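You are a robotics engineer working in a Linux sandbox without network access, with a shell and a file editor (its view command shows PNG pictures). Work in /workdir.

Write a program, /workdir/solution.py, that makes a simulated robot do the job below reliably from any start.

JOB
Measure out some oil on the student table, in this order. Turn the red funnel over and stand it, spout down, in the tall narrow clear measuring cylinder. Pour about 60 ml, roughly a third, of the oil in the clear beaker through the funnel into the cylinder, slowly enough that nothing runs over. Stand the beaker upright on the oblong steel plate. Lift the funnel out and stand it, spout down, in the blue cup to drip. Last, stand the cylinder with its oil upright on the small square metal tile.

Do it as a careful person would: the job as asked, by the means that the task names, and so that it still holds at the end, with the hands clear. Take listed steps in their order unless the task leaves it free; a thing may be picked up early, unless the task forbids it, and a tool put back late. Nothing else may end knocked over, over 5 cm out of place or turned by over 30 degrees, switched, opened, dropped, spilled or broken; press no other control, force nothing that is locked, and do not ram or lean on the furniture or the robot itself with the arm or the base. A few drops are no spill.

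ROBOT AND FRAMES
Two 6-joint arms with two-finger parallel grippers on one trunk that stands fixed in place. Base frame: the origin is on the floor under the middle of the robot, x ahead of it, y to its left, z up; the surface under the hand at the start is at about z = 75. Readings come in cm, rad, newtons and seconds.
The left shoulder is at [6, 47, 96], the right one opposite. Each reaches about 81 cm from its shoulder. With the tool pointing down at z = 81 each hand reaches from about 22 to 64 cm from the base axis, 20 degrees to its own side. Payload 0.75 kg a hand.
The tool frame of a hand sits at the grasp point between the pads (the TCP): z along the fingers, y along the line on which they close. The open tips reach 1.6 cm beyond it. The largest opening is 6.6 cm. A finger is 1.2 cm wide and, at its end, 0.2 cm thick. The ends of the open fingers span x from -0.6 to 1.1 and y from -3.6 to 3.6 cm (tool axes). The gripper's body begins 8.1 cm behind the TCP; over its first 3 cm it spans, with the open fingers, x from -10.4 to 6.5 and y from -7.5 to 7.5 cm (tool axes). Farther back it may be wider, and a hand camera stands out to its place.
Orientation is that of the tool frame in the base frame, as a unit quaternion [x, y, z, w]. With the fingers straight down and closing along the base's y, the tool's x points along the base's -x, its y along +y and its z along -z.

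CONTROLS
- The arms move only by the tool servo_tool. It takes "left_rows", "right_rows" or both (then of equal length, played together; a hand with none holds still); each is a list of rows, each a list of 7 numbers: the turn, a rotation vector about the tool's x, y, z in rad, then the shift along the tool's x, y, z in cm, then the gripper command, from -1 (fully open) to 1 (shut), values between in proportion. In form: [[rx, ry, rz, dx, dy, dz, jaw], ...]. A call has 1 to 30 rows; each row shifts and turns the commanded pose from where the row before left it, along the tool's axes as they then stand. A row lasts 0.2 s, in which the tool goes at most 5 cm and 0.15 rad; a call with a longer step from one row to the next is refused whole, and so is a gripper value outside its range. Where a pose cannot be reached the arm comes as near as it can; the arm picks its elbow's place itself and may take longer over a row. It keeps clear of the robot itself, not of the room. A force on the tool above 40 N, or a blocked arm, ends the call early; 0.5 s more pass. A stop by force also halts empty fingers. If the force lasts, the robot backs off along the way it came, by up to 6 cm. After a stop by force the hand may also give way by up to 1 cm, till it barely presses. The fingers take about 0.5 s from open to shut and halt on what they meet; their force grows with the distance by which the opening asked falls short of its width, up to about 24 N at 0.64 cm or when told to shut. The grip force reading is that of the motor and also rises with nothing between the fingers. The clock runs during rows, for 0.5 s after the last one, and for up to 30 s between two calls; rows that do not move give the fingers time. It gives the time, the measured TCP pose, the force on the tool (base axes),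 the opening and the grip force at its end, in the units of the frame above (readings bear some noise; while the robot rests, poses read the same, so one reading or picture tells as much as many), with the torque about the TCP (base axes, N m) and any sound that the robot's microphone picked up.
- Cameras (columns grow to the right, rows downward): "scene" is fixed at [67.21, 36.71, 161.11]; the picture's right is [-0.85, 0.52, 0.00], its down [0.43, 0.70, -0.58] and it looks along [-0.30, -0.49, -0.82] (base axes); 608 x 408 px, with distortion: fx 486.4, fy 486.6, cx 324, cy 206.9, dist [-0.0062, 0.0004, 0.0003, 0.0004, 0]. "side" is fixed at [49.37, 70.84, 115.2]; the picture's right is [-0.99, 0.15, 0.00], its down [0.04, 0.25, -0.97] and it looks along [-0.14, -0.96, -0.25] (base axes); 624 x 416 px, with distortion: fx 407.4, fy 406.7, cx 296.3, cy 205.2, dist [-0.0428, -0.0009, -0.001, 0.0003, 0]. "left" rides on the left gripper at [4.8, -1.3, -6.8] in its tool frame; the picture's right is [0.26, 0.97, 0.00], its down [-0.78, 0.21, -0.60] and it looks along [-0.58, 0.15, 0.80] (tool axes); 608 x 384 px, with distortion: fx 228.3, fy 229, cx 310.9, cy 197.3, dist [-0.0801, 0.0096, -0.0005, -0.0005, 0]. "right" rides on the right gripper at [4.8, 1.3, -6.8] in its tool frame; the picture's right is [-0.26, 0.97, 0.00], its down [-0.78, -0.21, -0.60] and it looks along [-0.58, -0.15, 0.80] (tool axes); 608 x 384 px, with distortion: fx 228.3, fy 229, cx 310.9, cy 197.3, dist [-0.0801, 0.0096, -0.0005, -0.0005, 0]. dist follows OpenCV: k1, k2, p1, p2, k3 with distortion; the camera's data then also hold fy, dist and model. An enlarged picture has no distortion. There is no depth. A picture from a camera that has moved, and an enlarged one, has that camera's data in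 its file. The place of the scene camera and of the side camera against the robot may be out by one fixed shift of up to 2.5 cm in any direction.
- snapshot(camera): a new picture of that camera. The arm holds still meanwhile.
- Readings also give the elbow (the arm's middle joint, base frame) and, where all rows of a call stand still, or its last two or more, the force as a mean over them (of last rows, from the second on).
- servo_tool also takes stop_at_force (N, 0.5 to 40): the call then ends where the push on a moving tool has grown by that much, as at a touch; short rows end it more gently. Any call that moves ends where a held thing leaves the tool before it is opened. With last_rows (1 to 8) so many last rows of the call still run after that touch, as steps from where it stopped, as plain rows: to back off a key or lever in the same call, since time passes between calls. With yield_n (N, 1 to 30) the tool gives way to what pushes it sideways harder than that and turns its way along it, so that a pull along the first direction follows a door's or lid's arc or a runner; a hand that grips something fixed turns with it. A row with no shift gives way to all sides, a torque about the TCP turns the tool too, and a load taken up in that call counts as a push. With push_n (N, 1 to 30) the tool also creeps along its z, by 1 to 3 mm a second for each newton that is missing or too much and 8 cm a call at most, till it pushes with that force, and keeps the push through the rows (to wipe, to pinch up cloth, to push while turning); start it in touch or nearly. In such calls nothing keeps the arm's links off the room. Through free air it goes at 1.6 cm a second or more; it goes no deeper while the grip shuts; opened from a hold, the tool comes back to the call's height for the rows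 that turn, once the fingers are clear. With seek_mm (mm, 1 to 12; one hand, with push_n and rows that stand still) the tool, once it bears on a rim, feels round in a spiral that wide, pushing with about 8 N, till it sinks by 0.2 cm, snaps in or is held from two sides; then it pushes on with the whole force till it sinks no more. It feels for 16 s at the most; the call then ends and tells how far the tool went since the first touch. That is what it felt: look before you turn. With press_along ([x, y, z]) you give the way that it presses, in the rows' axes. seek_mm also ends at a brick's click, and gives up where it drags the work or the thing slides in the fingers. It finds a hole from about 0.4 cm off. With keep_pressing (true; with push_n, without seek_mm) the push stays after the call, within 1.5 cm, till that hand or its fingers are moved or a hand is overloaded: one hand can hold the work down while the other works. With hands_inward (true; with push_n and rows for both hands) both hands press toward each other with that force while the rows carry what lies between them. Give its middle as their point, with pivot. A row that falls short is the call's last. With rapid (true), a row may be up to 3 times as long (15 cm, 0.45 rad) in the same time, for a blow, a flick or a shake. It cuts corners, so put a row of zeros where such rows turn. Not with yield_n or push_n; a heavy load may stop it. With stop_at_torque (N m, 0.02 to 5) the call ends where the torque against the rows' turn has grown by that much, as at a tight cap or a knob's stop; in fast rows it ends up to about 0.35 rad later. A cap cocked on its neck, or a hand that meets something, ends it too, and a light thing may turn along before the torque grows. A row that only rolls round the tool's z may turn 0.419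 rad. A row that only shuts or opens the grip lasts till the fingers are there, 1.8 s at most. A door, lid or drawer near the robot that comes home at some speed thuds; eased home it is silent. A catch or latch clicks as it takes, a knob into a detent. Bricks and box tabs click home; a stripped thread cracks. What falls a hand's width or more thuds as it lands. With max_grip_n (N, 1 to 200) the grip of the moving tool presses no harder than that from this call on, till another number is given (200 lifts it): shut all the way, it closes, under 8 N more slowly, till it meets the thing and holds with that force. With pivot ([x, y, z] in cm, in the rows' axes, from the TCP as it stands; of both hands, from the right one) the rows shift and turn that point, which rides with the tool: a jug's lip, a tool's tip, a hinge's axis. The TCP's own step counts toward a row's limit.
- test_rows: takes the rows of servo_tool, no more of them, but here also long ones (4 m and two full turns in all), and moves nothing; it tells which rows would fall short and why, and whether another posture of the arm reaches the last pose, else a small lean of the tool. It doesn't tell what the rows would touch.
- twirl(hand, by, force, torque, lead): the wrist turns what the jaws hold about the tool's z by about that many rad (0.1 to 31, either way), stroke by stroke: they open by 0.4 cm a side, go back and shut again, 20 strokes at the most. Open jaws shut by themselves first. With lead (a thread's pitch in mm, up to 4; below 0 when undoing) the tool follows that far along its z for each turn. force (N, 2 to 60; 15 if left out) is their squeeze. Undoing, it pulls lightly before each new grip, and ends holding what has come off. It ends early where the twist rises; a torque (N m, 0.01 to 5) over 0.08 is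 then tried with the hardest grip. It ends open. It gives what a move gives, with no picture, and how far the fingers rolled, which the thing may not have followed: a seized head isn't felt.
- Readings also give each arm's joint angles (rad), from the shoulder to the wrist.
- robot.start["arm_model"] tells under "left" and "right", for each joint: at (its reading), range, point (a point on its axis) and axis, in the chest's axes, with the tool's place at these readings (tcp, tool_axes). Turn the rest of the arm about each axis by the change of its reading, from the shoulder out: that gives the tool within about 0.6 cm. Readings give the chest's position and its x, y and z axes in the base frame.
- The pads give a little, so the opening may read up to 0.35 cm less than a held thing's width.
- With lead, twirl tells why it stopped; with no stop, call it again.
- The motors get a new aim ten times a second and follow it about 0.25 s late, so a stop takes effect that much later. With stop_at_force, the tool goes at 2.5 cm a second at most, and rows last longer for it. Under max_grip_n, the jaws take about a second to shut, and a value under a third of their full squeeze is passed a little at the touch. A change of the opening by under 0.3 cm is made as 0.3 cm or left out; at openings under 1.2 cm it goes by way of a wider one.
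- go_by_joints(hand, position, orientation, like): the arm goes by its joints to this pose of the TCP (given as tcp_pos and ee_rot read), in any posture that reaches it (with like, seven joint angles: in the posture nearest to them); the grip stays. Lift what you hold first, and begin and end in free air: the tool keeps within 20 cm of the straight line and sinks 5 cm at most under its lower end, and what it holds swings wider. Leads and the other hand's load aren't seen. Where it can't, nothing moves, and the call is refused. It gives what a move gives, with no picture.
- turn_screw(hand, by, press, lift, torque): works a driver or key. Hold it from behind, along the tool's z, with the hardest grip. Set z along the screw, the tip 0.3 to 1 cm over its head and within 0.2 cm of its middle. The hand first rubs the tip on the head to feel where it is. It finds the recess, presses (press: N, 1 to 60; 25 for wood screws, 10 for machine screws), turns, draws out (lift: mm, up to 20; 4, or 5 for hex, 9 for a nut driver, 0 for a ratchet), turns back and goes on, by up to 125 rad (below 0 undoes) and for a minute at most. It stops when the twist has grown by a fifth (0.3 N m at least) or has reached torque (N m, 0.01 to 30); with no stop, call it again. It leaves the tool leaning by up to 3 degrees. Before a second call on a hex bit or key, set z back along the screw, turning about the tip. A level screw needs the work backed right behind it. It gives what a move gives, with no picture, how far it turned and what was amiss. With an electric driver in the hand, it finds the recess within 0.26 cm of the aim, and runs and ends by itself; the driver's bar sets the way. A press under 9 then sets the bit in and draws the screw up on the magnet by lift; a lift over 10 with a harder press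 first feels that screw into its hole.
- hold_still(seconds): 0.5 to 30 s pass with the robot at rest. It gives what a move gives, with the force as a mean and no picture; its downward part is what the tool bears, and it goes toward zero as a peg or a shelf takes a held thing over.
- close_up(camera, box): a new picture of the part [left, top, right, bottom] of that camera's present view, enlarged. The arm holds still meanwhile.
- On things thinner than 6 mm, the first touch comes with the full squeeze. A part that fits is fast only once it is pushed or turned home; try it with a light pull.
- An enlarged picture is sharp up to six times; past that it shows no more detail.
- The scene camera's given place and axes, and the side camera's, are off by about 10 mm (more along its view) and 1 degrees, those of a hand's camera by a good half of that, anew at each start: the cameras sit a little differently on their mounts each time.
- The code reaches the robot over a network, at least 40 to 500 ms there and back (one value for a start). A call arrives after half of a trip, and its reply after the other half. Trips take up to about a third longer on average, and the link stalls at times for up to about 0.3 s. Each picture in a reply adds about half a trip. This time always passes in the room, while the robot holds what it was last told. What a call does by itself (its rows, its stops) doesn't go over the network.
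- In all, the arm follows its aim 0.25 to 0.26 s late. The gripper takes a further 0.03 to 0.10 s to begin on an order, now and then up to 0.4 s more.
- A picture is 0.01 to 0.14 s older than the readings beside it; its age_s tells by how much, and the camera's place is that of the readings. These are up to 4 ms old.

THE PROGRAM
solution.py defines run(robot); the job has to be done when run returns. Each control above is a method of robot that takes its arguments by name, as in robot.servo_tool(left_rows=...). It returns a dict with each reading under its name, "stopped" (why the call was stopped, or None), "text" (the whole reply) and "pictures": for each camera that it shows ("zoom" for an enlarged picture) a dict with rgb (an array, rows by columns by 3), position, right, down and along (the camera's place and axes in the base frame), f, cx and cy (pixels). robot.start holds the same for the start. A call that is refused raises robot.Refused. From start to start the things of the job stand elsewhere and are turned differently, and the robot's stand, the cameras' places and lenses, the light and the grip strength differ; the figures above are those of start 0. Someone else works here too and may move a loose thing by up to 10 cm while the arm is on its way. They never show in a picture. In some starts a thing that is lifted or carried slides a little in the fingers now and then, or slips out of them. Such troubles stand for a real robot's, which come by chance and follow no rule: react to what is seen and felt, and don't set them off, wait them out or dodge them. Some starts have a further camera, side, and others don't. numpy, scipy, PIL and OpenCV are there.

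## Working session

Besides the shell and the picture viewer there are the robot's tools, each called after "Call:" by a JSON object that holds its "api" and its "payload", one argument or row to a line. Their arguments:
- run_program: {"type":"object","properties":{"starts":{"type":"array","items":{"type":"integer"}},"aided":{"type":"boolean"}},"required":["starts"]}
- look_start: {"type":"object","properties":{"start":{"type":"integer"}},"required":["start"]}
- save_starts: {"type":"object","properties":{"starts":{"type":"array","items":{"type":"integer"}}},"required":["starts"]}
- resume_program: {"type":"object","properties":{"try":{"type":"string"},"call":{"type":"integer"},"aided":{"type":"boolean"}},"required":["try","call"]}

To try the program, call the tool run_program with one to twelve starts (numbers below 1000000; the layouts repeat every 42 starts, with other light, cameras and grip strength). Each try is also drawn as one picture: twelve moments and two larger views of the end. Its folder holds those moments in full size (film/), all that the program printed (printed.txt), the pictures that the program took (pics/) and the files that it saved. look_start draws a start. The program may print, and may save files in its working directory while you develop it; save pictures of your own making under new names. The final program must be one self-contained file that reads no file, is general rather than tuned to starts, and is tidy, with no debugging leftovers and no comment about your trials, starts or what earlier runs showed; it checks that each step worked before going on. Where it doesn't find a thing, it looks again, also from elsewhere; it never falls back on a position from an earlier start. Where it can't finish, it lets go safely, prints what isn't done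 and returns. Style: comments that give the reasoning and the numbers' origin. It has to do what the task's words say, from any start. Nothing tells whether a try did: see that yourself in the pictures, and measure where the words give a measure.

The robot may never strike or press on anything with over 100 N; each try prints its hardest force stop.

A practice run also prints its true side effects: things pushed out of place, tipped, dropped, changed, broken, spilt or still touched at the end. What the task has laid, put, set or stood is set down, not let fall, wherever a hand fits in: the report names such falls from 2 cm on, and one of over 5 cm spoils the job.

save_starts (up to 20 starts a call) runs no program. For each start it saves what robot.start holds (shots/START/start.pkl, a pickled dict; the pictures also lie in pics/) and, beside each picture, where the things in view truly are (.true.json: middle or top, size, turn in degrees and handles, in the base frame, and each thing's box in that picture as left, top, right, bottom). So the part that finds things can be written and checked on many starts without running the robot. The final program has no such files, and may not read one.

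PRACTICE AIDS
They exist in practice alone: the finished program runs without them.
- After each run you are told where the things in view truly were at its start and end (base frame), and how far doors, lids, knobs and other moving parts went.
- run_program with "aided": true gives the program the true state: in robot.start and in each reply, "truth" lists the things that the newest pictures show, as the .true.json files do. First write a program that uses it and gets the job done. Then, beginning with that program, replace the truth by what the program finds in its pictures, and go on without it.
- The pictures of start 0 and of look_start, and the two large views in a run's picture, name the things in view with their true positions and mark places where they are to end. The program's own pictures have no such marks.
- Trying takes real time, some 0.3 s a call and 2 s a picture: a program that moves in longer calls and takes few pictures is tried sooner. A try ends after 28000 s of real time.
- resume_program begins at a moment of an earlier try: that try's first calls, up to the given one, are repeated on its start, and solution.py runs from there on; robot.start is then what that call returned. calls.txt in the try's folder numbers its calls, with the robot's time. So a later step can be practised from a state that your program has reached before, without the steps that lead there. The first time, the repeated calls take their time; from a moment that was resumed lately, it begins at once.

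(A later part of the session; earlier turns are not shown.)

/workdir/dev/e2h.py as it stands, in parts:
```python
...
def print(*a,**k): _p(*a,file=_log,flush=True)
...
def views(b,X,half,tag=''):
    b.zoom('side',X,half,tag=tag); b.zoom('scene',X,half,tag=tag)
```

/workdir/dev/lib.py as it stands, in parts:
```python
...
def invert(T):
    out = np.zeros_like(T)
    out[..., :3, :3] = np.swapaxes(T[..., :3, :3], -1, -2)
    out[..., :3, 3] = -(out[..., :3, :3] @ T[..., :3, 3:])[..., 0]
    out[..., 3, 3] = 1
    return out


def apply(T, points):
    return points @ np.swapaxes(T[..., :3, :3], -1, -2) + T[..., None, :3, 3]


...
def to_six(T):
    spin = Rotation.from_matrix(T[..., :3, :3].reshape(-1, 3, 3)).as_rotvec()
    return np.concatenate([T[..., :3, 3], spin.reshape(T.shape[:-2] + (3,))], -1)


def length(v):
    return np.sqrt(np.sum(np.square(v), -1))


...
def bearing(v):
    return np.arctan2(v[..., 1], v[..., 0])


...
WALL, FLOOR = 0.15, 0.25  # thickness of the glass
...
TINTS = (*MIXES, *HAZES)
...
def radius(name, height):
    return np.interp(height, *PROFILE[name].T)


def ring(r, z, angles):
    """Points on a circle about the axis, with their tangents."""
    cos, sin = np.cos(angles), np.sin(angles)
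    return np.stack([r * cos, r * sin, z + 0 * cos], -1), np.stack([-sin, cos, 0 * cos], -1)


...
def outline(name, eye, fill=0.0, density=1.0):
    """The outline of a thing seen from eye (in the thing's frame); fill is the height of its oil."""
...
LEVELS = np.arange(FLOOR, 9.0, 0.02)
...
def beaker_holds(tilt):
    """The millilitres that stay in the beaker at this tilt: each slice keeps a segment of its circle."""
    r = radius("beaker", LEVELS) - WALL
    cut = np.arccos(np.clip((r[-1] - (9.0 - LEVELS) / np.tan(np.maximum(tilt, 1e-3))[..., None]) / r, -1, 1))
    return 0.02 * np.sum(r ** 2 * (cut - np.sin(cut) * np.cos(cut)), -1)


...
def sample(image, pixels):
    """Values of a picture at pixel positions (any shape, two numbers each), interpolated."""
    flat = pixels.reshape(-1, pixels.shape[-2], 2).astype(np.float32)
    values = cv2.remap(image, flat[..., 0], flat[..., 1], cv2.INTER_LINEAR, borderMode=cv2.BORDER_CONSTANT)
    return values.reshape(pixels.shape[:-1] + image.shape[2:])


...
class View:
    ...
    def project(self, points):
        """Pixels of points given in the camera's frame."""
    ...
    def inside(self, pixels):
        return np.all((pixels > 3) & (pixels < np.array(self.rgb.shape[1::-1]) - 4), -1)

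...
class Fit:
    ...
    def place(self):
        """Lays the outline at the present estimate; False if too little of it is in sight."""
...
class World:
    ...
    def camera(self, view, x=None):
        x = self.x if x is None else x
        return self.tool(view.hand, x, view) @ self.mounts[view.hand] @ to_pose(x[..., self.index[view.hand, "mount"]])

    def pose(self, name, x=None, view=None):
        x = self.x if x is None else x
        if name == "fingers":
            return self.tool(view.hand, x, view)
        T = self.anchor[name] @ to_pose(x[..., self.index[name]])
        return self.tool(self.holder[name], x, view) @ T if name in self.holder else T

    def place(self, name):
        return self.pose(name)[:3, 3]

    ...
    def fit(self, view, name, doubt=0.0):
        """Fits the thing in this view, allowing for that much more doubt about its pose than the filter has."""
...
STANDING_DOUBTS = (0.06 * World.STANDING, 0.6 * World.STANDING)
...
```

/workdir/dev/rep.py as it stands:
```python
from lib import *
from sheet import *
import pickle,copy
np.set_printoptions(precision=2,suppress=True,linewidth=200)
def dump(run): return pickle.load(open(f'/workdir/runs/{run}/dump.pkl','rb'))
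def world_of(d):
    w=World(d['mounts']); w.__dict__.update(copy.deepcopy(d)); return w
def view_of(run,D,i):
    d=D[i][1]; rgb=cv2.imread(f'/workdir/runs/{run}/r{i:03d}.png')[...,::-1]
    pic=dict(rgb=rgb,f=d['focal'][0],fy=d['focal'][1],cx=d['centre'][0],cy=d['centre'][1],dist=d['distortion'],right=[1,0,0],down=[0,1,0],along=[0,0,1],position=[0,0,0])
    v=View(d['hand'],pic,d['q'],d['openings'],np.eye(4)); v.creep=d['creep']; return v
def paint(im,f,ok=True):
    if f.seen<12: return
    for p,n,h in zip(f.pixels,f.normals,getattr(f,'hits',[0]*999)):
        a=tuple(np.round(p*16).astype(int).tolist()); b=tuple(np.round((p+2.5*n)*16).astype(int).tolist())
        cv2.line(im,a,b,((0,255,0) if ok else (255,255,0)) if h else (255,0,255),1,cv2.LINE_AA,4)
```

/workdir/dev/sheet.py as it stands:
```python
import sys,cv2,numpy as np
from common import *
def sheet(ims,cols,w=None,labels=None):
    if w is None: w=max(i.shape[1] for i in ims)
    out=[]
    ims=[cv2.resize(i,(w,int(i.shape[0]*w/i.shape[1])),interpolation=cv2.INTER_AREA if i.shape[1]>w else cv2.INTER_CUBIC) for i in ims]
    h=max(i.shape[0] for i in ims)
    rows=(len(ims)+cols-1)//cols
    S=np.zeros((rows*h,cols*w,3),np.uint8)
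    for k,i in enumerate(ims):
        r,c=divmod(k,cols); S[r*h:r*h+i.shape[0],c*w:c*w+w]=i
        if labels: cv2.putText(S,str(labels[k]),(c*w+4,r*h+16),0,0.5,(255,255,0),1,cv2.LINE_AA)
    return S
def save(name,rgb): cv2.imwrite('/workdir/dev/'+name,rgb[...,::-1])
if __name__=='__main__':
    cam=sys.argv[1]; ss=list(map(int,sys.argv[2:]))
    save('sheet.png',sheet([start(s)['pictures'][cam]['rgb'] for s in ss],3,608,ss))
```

View /workdir/dev/s1.png

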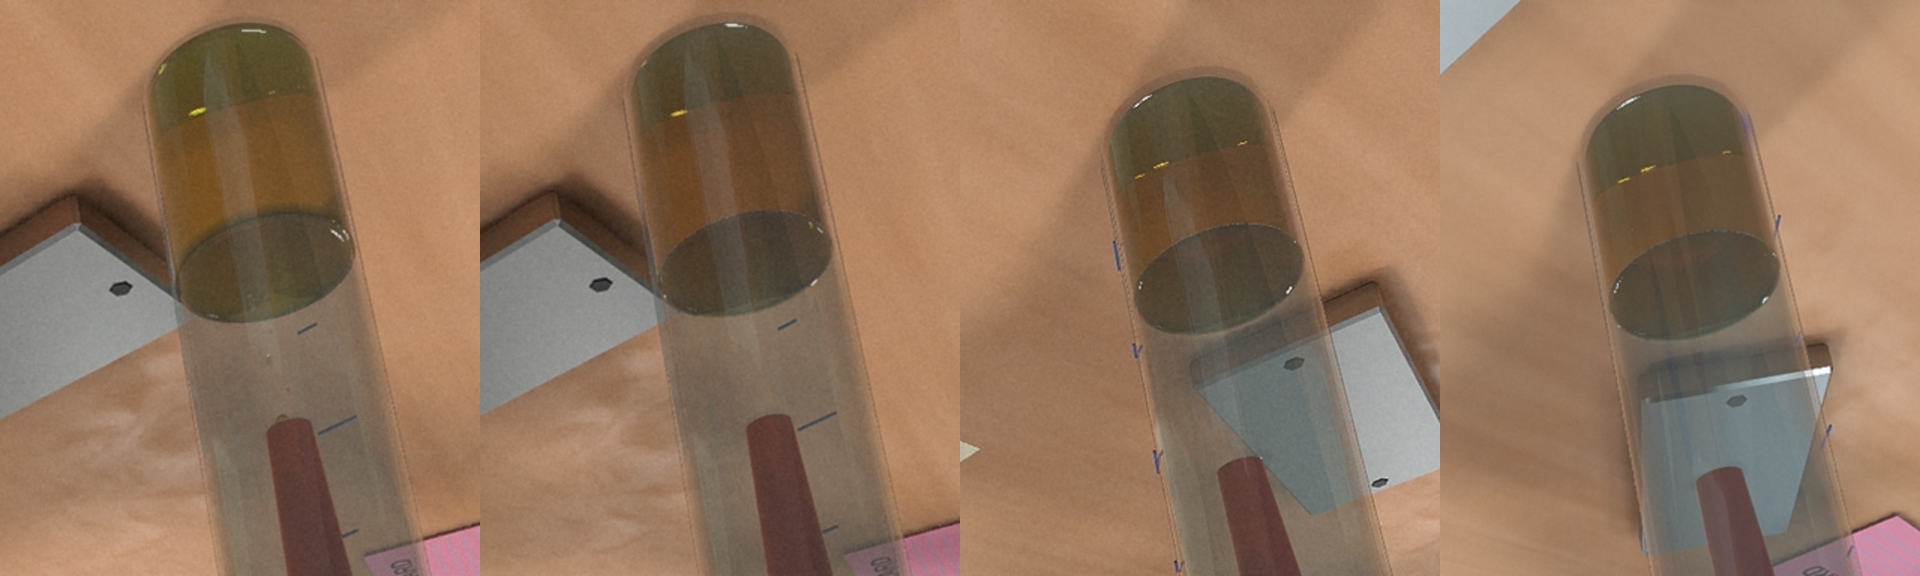

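```bash
cd /workdir/dev; cat > z1.py <<'E'
from rep import *
ims=[]
for run,k in (('016_start264',37),('016_start256',37),('016_start281',37),('016_start272',38)):
    D=dump(run); w=world_of(D[k][2]); v=view_of(run,D,k)
    print(run,'creep',to_six(v.creep),v.focal,v.centre,'cyl',w.place('cylinder'),D[k][3]['cylinder']['centre'],'eye',(invert(w.pose('cylinder'))@w.camera(v))[:3,3])
    im=v.rgb.astype(np.uint8).copy()
    def draw(w,col):
        T=invert(w.camera(v))@w.pose('cylinder')
        pts,d,t,sh=outline('cylinder',invert(T)[:3,3],0,3)
        for p in v.project(apply(T,pts[sh])): cv2.circle(im,tuple(p.round().astype(int).tolist()),1,col,-1)
    draw(w,(0,0,255))
    w2=world_of(D[k+1][2]); draw(w2,(0,255,0)); print('  after',w2.place('cylinder'))
    for d in STANDING_DOUBTS:
        f=w.fit(v,'cylinder',d); print('  ',f.matched,f.seen,f.change,np.sqrt(np.diag(f.prior)),f.tolerance)
    ims.append(im[:,130:450])
save('s1.png',sheet(ims,4,480))
E
python z1.py
```

```text
016_start264 creep [-0.05  0.16 -0.41  0.01 -0.   -0.  ] [868.7 868.7] [236.4 533.5] cyl [56.03 10.48 75.03] [55.3, 10.8, 83.5] eye [ -8.69 -30.44  24.29]
  after [56.03 10.5  75.03]
   32 43 [-0.01  0.03  0.    0.    0.    0.  ] [0.08 0.11 0.05 0.   0.   0.12] 2.506920351253159
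   32 43 [-0.01  0.04  0.    0.    0.    0.  ] [0.6  0.61 0.05 0.   0.   0.15] 2.5058195335273052
016_start256 creep [-0.12 -0.19 -0.06  0.01 -0.    0.  ] [844.2 844.2] [230.5 555.3] cyl [51.84  0.55 75.01] [51.1, -0.6, 83.5] eye [-15.39 -27.22  25.01]
  after [51.8   0.53 75.01]
   28 43 [-0.04 -0.03 -0.01 -0.    0.    0.  ] [0.09 0.11 0.05 0.   0.   0.08] 2.4700908597845848
   28 43 [-0.06 -0.04 -0.01 -0.    0.    0.  ] [0.6  0.61 0.05 0.   0.   0.12] 2.471777328582023
016_start281 creep [-0.05 -0.15  0.15  0.   -0.    0.  ] [830.2 830.2] [233.7 534. ] cyl [49.4  23.69 75.06] [48.8, 23.8, 83.5] eye [ -7.72 -29.4   24.02]
  after [49.38 23.72 75.06]
   37 42 [-0.02  0.04 -0.    0.    0.   -0.  ] [0.08 0.12 0.07 0.   0.   0.12] 2.486686806917958
   37 42 [-0.03  0.06 -0.01  0.    0.   -0.  ] [0.6  0.61 0.07 0.   0.   0.15] 2.485392029469423
016_start272 creep [ 0.11  0.01 -0.15 -0.01 -0.    0.  ] [836.3 836.3] [248.5 509.3] cyl [57.81  7.44 75.01] [56.9, 6.8, 83.5] eye [-22.12 -21.89  23.76]
  after [57.81  7.49 75.01]
   36 43 [ 0.01  0.06 -0.   -0.   -0.    0.  ] [0.1  0.09 0.05 0.   0.   0.09] 2.444143531269955
   36 43 [ 0.01  0.08 -0.   -0.   -0.    0.  ] [0.6  0.6  0.05 0.   0.   0.12] 2.4429446645909514
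```

View /workdir/dev/s1.png

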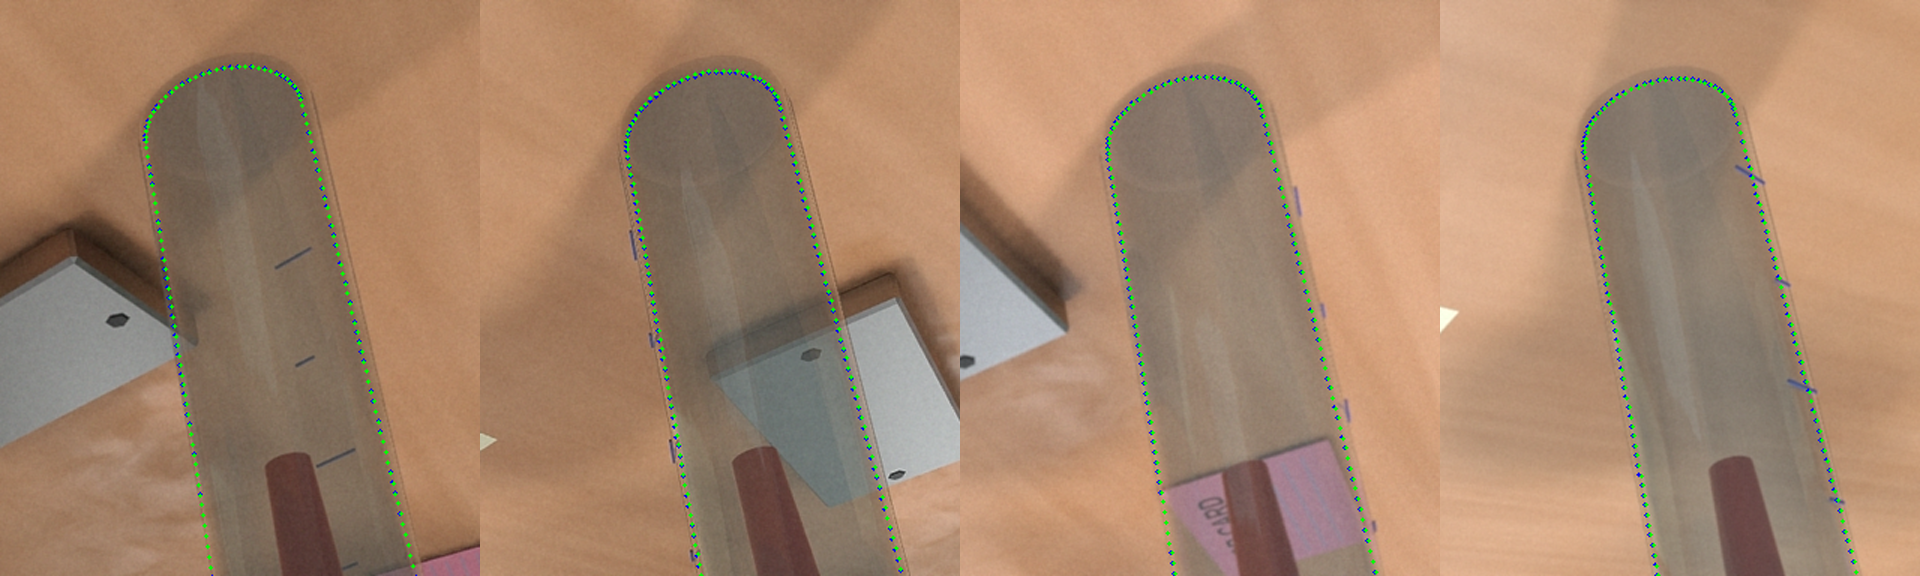

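```bash
cd /workdir/dev; cat > z2.py <<'E'
from rep import *
np.set_printoptions(precision=3)
for run,k in (('016_start264',35),('016_start256',35),('016_start281',35),('016_start272',36)):
    D=dump(run); print(run)
    for j in range(k,k+13):
        d=D[j][1]; print(' ',j,D[j][0],d['hand'],to_six(d['creep']),d['focal'][0].round(),d['centre'],d['q'][d['hand']])
E
python z2.py; sed -n 88,104p ../runs/016_start264/calls.txt
```

```text
016_start264
  35 91 right [ 0.05   0.181 -0.217  0.003 -0.    -0.002] 228.0 [310.9 197.3] [ 0.485  0.44   1.41   0.768  0.855 -1.175]
  36 92 right [ 0.042  0.181 -0.225  0.003 -0.    -0.002] 228.0 [310.9 197.3] [ 0.485  0.44   1.41   0.768  0.855 -1.175]
  37 96 right [-0.045  0.163 -0.408  0.006 -0.002 -0.003] 869.0 [236.4 533.5] [ 0.485  0.44   1.41   0.768  0.855 -1.175]
  38 100 right [-0.182  0.148 -0.593  0.009 -0.005 -0.005] 869.0 [236.4 533.5] [ 0.485  0.44   1.41   0.768  0.855 -1.175]
  39 103 right [-0.276  0.157 -0.673  0.01  -0.007 -0.006] 869.0 [236.4 533.5] [ 0.485  0.44   1.41   0.768  0.855 -1.175]
  40 105 right [-0.316  0.157 -0.712  0.011 -0.007 -0.006] 869.0 [236.4 533.5] [ 0.485  0.44   1.41   0.768  0.855 -1.175]
  41 108 right [-0.386  0.182 -0.817  0.012 -0.009 -0.007] 869.0 [236.4 533.5] [ 0.485  0.44   1.41   0.768  0.855 -1.175]
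  42 110 right [-0.411  0.182 -0.841  0.012 -0.009 -0.008] 869.0 [236.4 533.5] [ 0.485  0.44   1.41   0.768  0.855 -1.175]
  43 113 right [-0.469  0.167 -0.862  0.013 -0.01  -0.008] 869.0 [236.4 533.5] [ 0.485  0.44   1.41   0.768  0.855 -1.175]
  44 115 right [-0.484  0.174 -0.894  0.014 -0.01  -0.008] 869.0 [236.4 533.5] [ 0.485  0.44   1.41   0.768  0.855 -1.175]
  45 118 right [-0.494  0.15  -0.922  0.014 -0.011 -0.009] 869.0 [236.4 533.5] [ 0.485  0.44   1.41   0.768  0.855 -1.175]
  46 123 right [-0.564  0.179 -1.002  0.015 -0.012 -0.009] 869.0 [236.4 533.5] [ 0.485  0.44   1.41   0.768  0.855 -1.175]
  47 126 right [ 0.062  0.149 -0.048 -0.001  0.001 -0.002] 228.0 [310.9 197.3] [ 0.375  0.846  0.56   0.691  1.25  -0.974]
016_start256
  35 94 right [-0.11  -0.124 -0.087  0.005 -0.003 -0.001] 228.0 [310.9 197.3] [ 0.503 -0.002  2.058  0.728  0.564 -1.171]
  36 95 right [-0.114 -0.134 -0.084  0.005 -0.003 -0.001] 228.0 [310.9 197.3] [ 0.503 -0.002  2.058  0.728  0.564 -1.171]
  37 99 right [-0.122 -0.187 -0.063  0.005 -0.003  0.001] 844.0 [230.5 555.3] [ 0.503 -0.002  2.058  0.728  0.564 -1.171]
  38 103 right [-0.069 -0.225 -0.016  0.005 -0.003  0.002] 844.0 [230.5 555.3] [ 0.503 -0.002  2.058  0.728  0.564 -1.171]
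  39 107 right [-0.04  -0.233  0.021  0.005 -0.002  0.002] 844.0 [230.5 555.3] [ 0.503 -0.002  2.058  0.728  0.564 -1.171]
  40 110 right [-0.04  -0.233  0.053  0.005 -0.001  0.003] 844.0 [230.5 555.3] [ 0.503 -0.002  2.058  0.728  0.564 -1.171]
  41 112 right [-0.032 -0.233  0.062  0.004 -0.001  0.003] 844.0 [230.5 555.3] [ 0.503 -0.002  2.058  0.728  0.564 -1.171]
  42 114 right [-0.024 -0.232  0.07   0.004 -0.001  0.003] 844.0 [230.5 555.3] [ 0.503 -0.002  2.058  0.728  0.564 -1.171]
  43 117 right [-0.012 -0.239  0.09   0.004 -0.001  0.003] 844.0 [230.5 555.3] [ 0.503 -0.002  2.058  0.728  0.564 -1.171]
  44 119 right [-0.01  -0.239  0.091  0.004 -0.001  0.004] 844.0 [230.5 555.3] [ 0.503 -0.002  2.058  0.728  0.564 -1.171]
  45 122 right [-0.002 -0.238  0.099  0.004 -0.     0.004] 844.0 [230.5 555.3] [ 0.503 -0.002  2.058  0.728  0.564 -1.171]
  46 128 right [ 0.028 -0.209  0.114  0.004 -0.     0.004] 844.0 [230.5 555.3] [ 0.503 -0.002  2.058  0.728  0.564 -1.171]
  47 131 right [ 0.262  0.024 -0.014  0.     0.006  0.001] 228.0 [310.9 197.3] [ 1.023  0.099  2.108  1.518 -0.178 -1.496]
016_start281
  35 100 right [-0.069 -0.096  0.097  0.003 -0.004  0.001] 228.0 [310.9 197.3] [ 0.777  0.548  1.244  0.572  0.717 -0.806]
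  36 101 right [-0.07  -0.097  0.097  0.003 -0.004  0.001] 228.0 [310.9 197.3] [ 0.777  0.548  1.244  0.572  0.717 -0.806]
  37 104 right [-0.052 -0.149  0.147  0.004 -0.004  0.002] 830.0 [233.7 534. ] [ 0.777  0.548  1.244  0.572  0.717 -0.806]
  38 108 right [ 0.016 -0.191  0.198  0.004 -0.003  0.002] 830.0 [233.7 534. ] [ 0.777  0.548  1.244  0.572  0.717 -0.806]
  39 111 right [ 0.065 -0.199  0.274  0.004 -0.002  0.003] 830.0 [233.7 534. ] [ 0.777  0.548  1.244  0.572  0.717 -0.806]
  40 114 right [ 0.104 -0.209  0.316  0.004 -0.002  0.003] 830.0 [233.7 534. ] [ 0.777  0.548  1.244  0.572  0.717 -0.806]
  41 116 right [ 0.132 -0.236  0.357  0.003 -0.002  0.004] 830.0 [233.7 534. ] [ 0.777  0.548  1.244  0.572  0.717 -0.806]
  42 118 right [ 0.149 -0.236  0.372  0.003 -0.001  0.004] 830.0 [233.7 534. ] [ 0.777  0.548  1.244  0.572  0.717 -0.806]
  43 121 right [ 0.173 -0.236  0.396  0.003 -0.001  0.004] 830.0 [233.7 534. ] [ 0.777  0.548  1.244  0.572  0.717 -0.806]
  44 123 right [ 0.199 -0.242  0.406  0.003 -0.     0.004] 830.0 [233.7 534. ] [ 0.777  0.548  1.244  0.572  0.717 -0.806]
  45 125 right [ 0.215 -0.242  0.421  0.003  0.     0.004] 830.0 [233.7 534. ] [ 0.777  0.548  1.244  0.572  0.717 -0.806]
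  46 128 right [ 0.231 -0.242  0.437  0.003  0.     0.004] 830.0 [233.7 534. ] [ 0.777  0.548  1.244  0.572  0.717 -0.806]
  47 133 right [ 0.237 -0.224  0.421  0.002  0.001  0.004] 830.0 [233.7 534. ] [ 0.777  0.548  1.244  0.572  0.717 -0.806]
016_start272
  36 91 right [ 0.124 -0.037 -0.078  0.     0.001 -0.002] 228.0 [310.9 197.3] [ 0.841  0.154  1.869 -0.143  0.382  0.079]
  37 92 right [ 0.115 -0.038 -0.087  0.     0.001 -0.002] 228.0 [310.9 197.3] [ 0.841  0.154  1.869 -0.143  0.382  0.079]
  38 95 right [ 0.109  0.008 -0.147 -0.005 -0.001  0.003] 836.0 [248.5 509.3] [ 0.841  0.154  1.869 -0.143  0.382  0.079]
  39 99 right [-0.005 -0.117 -0.294 -0.005 -0.005  0.005] 836.0 [248.5 509.3] [ 0.841  0.154  1.869 -0.143  0.382  0.079]
  40 102 right [-0.049 -0.146 -0.371 -0.004 -0.007  0.005] 836.0 [248.5 509.3] [ 0.841  0.154  1.869 -0.143  0.382  0.079]
  41 106 right [-0.121 -0.174 -0.447 -0.004 -0.01   0.006] 836.0 [248.5 509.3] [ 0.841  0.154  1.869 -0.143  0.382  0.079]
  42 108 right [-0.146 -0.177 -0.472 -0.004 -0.01   0.006] 836.0 [248.5 509.3] [ 0.841  0.154  1.869 -0.143  0.382  0.079]
  43 110 right [-0.162 -0.193 -0.49  -0.004 -0.011  0.006] 836.0 [248.5 509.3] [ 0.841  0.154  1.869 -0.143  0.382  0.079]
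  44 114 right [-0.213 -0.189 -0.552 -0.004 -0.012  0.006] 836.0 [248.5 509.3] [ 0.841  0.154  1.869 -0.143  0.382  0.079]
  45 116 right [-0.223 -0.19  -0.562 -0.004 -0.012  0.006] 836.0 [248.5 509.3] [ 0.841  0.154  1.869 -0.143  0.382  0.079]
  46 119 right [-0.242 -0.185 -0.592 -0.004 -0.013  0.006] 836.0 [248.5 509.3] [ 0.841  0.154  1.869 -0.143  0.382  0.079]
  47 124 right [-0.249 -0.2   -0.619 -0.004 -0.014  0.006] 836.0 [248.5 509.3] [ 0.841  0.154  1.869 -0.143  0.382  0.079]
  48 127 right [-0.117 -0.11  -0.05   0.002 -0.002 -0.003] 228.0 [310.9 197.3] [ 0.565  0.309  1.583  0.648  0.803 -1.168]
88 178.6 s snapshot
89 184.4 s servo_tool
90 184.5 s snapshot
91 184.8 s snapshot
92 185.2 s snapshot
93 187.2 s servo_tool
94 188.2 s servo_tool
95 194.3 s servo_tool
96 194.4 s close_up
97 198.8 s servo_tool
98 203.2 s servo_tool
99 207.7 s hold_still
100 207.8 s close_up
101 213.4 s servo_tool
102 217.9 s hold_still
103 218.0 s close_up
104 222.6 s hold_still
```

```bash
cd /workdir/dev; cat > z3.py <<'E'
from rep import *
def oil_level2(views, poses, known):
    eye = invert(poses[1])[:3, 3]
    heights, angles = np.arange(FLOOR, 14.0, 0.05)[:, None], bearing(eye) + np.linspace(-1.1, 1.1, 31)
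    front = ring(radius("cylinder", heights) - WALL, heights, angles)[0]
    rays = front - eye
    back = heights - 2 * rays[..., 2] * np.sum(front[..., :2] * rays[..., :2], -1) / np.sum(rays[..., :2] ** 2, -1)
    pix=[v.project(apply(T, front)) for v,T in zip(views,poses)]
    cols=[sample(np.log(cv2.GaussianBlur(v.rgb + 20, (0, 0), 2)),p)-np.median(np.log(v.rgb[::4,::4]+20),(0,1)) for v,p in zip(views,pix)]
    change=np.minimum(length(cols[1]-cols[0]),0.35)-0.1
    seen = views[0].inside(pix[0]) & views[1].inside(pix[1]) & ((back > known) | (known <= FLOOR))
    def score(level):
        parts = seen & (heights < level), seen & (heights >= level) & (back < level)
        return sum(max(change[part].sum(), 0) ** 2 / (part.sum() + 30) for part in parts)
    level = max(LEVELS[LEVELS >= known], key=score, default=known)
    return level,score(level),change
ims=[]
for run,k,n in (('016_start264',37,9),('016_start256',37,9),('016_start275',37,8),('016_start281',37,10),('016_start272',38,9),('016_start261',72,10)):
    D=dump(run); w=world_of(D[k+1][2]); b=view_of(run,D,k); o=''
    for j in range(k+1,k+n+1):
        v=view_of(run,D,j); P=[invert(w.camera(x))@w.pose('cylinder') for x in (b,v)]
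        l,s,ch=oil_level2((b,v),P,FLOOR); t=D[j][3]['beaker']['tilt']
        o+=f' | {t}:{beaker_holds(np.radians(t)):.0f} {l:.2f}({s:.0f})'
    print(run,o)
    im=v.rgb.astype(np.uint8)
    for z in (FLOOR,l):
        for p in v.project(apply(P[1],ring(radius('cylinder',z)-WALL,z,np.arange(24)*np.pi/12)[0])): cv2.circle(im,tuple(p.round().astype(int).tolist()),1,(0,255,0),-1)
    ims.append(im[:300,180:420])
save('s1.png',sheet(ims,6,330))
E
python z3.py
```

```text
016_start264  | 40:166 0.25(0) | 51:132 0.25(8) | 51:132 0.37(35) | 58:102 2.73(175) | 58:102 2.65(169) | 65:69 4.69(242) | 65:69 4.85(242) | 68:56 5.61(274) | 3:238 5.55(266)
016_start256  | 36:176 0.25(0) | 47:145 0.25(0) | 55:115 1.47(132) | 55:115 1.87(145) | 55:115 1.77(142) | 61:88 3.79(214) | 61:88 3.65(208) | 64:74 4.41(236) | 1:241 4.45(236)
016_start275  | 36:176 0.25(0) | 47:145 0.25(0) | 55:115 1.67(138) | 55:115 1.55(135) | 61:88 3.65(199) | 61:88 3.61(208) | 64:74 4.51(237) | 1:241 4.43(236)
016_start281  | 32:185 0.25(0) | 43:157 0.25(0) | 51:132 0.81(104) | 51:132 1.01(112) | 51:132 0.97(110) | 58:102 2.65(172) | 58:102 2.91(181) | 58:102 2.77(175) | 62:83 4.05(221) | 4:236 4.05(220)
016_start272  | 38:171 0.25(0) | 49:139 0.25(0) | 57:106 2.43(160) | 57:106 2.75(175) | 57:106 2.79(176) | 64:74 4.51(237) | 64:74 4.35(231) | 67:61 5.63(278) | 3:238 5.53(272)
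016_start261  | 35:178 0.25(0) | 46:149 0.25(0) | 54:120 1.29(140) | 54:120 1.57(153) | 54:120 1.49(147) | 60:92 3.13(206) | 60:92 3.03(198) | 66:65 5.09(268) | 67:61 5.15(272) | 2:240 5.09(261)
```

View /workdir/dev/s1.png

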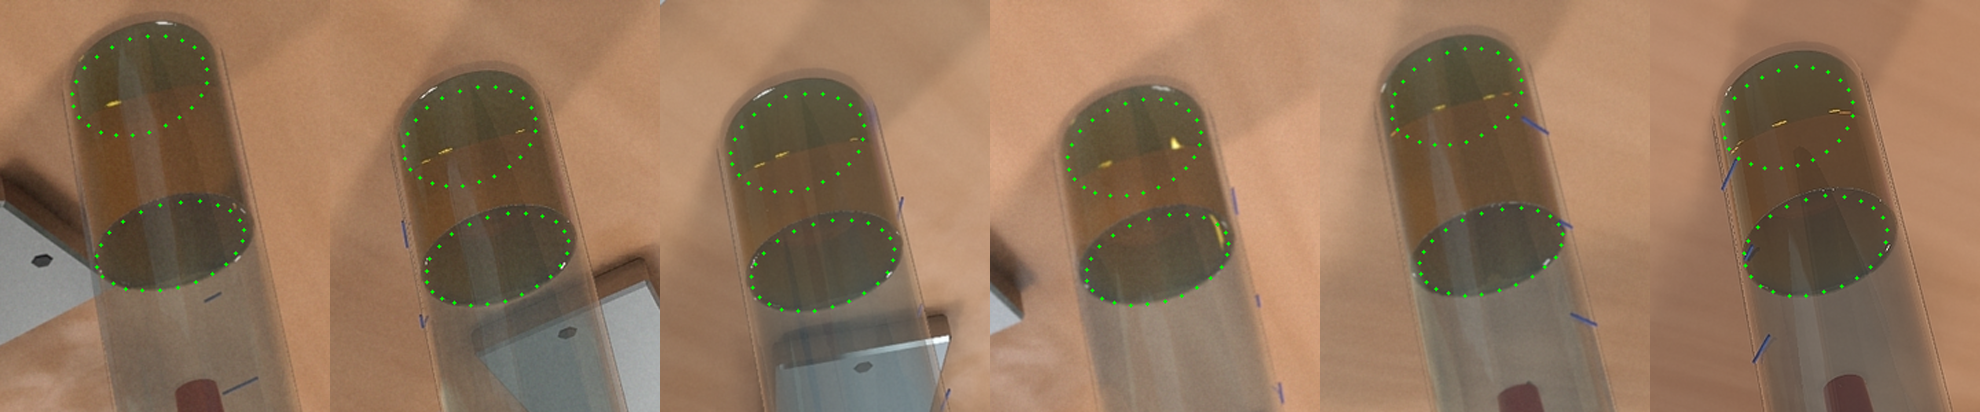

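```bash
cd /workdir/dev; cat b1.py; grep -n "shut\|pick" ../runs/016_start264/log.txt | cut -c1-100; grep -A22 "pick cylinder" ../runs/016_start264/log.txt | cut -c1-150
```

```text
from rep import *
ims=[]
for run,i in (('016_start268',43),('016_start281',31),('016_start256',None),('016_start275',None)):
    D=dump(run)
    if i is None: i=[k for k,d in enumerate(D) if d[2]['holder'].get('beaker')==d[1]['hand']][0]
    v=view_of(run,D,i); w=world_of(D[i+1][2]); T=invert(w.camera(v))@w.pose('beaker',view=v); k=3
    im=cv2.resize(v.rgb.astype(np.uint8),None,fx=k,fy=k,interpolation=cv2.INTER_CUBIC)
    for fill,c in ((w.fill['beaker'],(0,255,0)),(0,(0,0,255))):
        p,d,t,s=outline('beaker',invert(T)[:3,3],fill)
        for x in v.project(apply(T,p[s])): cv2.circle(im,tuple(((x+.5)*k-.5).round().astype(int).tolist()),2,c,-1)
    ims.append(im[90:,510:1400]); print(w.fill,invert(T)[:3,3])
save('s1.png',sheet(ims,2,890))
3:[12 t22] pick funnel
11:  [27] shut right 1.51 miss 0.57
28:  [45] shut left 0.23 miss 0.29
47:[67 t140] pick beaker
55:  [82] shut left 6.26 miss 0.16
94:[147 t319] pick funnel
102:  [165] shut right 0.61 miss 0.38
120:[189 t395] pick cylinder
130:  [210] shut left 4.68 miss 0.26
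[189 t395] pick cylinder
  [191] go r [ 0.72  0.49  1.07  0.22  1.14 -0.36] tcp [ 47.  -6. 102.] miss 0.72
  [193] go l [ 0.45  0.36  1.8   0.34 -0.09 -0.27] tcp [60. 22. 96.] miss 0.78
   v67 r  cup* 32/33 fun* 43/50 pla* 39/39 til* 26/26 cyl* 53/78 bea* 55/60
  [195] go l [ 0.65  0.55  2.09 -0.02 -0.78 -0.04] tcp [50. 14. 87.] miss 1.07
   v68 l  cup* 37/39 fun* 25/30 pla* 35/36 cyl!* 23/56 cyl!* 20/54 bea* 47/58
   v69 r  cup* 32/34 fun* 44/50 pla* 39/39 til* 25/25 cyl* 46/78 bea* 54/60
   v70 l  cup* 46/48 fun* 19/23 pla* 36/36 cyl!* 26/55 cyl!* 23/54 bea* 41/56
   v71 r  cup* 32/33 fun* 43/50 pla* 39/39 til* 25/25 cyl* 48/78 bea* 58/60
   v72 l  cup* 47/48 fun* 18/19 pla* 34/36 cyl!* 29/54 cyl!* 30/54 bea* 38/47
  [210] shut left 4.68 miss 0.26
   v73 l  cup* 21/24 fun* 27/31 pla!* 0/11 bea* 53/60 cyl* 35/49
   v74 r  cup* 33/34 fun* 45/52 pla* 29/38 til* 24/24 bea* 58/60 cyl* 58/67
   err  cyl [ 0.38 -0.48  0.06] tilt 1/1 z78.9
[213 t436] set_down cylinder tile
  [214] go r [ 0.64  0.53  1.05  0.45  1.41 -1.23] tcp [ 44.  -9. 101.] miss 0.65
   v75 r  cup* 28/29 fun* 28/35 pla* 38/41 til* 40/40 bea* 49/60 cyl* 31/51
   err  cyl [ 0.24 -0.73  0.07] tilt 1/1 z79.0
  [216] go l [ 0.91  0.4   2.23  0.11 -0.77 -0.12] tcp [39.  8. 89.] miss 0.28
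   v76 l  cup!* 3/40 cup!* 3/40 fun* 34/36 pla* 17/18 bea* 51/55 cyl* 28/47
   v77 r  cup* 28/29 fun* 29/35 pla* 41/41 til* 34/40 bea* 53/60 cyl* 52/73
   err  cyl [ 0.3  -0.37 -0.16] tilt 1/1 z80.0
   v78 l  cup!* 7/41 cup!* 7/41 fun* 26/29 pla* 19/20 bea* 50/60 cyl* 34/49
```

```bash
cd /workdir/dev; cat > z4.py <<'E'
from rep import *
import sys
ims=[]
for a in sys.argv[1:]:
    run,i,name=a.split(':'); run=run.replace('_','_start'); i=int(i)
    D=dump(run); v=view_of(run,D,i); w=world_of(D[i+1][2]); T=invert(w.camera(v))@w.pose(name,view=v); k=3
    im=cv2.resize(v.rgb.astype(np.uint8),None,fx=k,fy=k,interpolation=cv2.INTER_CUBIC)
    p,d,t,s=outline(name,invert(T)[:3,3],w.fill[name]); px=v.project(apply(T,p[s]))
    for x,tt in zip(px,t[s]): cv2.circle(im,tuple(((x+.5)*k-.5).round().astype(int).tolist()),2,(0,255,0) if TINTS[tt]=='oil' else (0,0,255),-1)
    px=px.clip(0,[607,383]); c=(px.min(0)+px.max(0))/2; h=min(190,(px.max(0)-px.min(0)).max()/2+12); c=c.clip(h,np.array([608,384])-h)
    ims.append(im[int(k*(c[1]-h)):int(k*(c[1]+h)),int(k*(c[0]-h)):int(k*(c[0]+h))]); print(a,w.fill[name],invert(T)[:3,3])
save('s1.png',sheet(ims,3,640,sys.argv[1:]))
E
python z4.py 016_264:70:cylinder 016_264:74:cylinder 016_264:69:cylinder 016_264:29:beaker 016_264:34:beaker 016_264:35:beaker
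```

```text
016_264:70:cylinder 4.470000000000004 [-11.66   6.     8.22]
016_264:74:cylinder 4.470000000000004 [-14.07 -23.26  27.04]
016_264:69:cylinder 4.470000000000004 [-13.98 -23.11  31.1 ]
016_264:29:beaker 6.0 [-13.14   3.6    4.1 ]
016_264:34:beaker 6.0 [-9.31  2.06  3.41]
016_264:35:beaker 6.0 [ 15.1  -33.79  -3.52]
```

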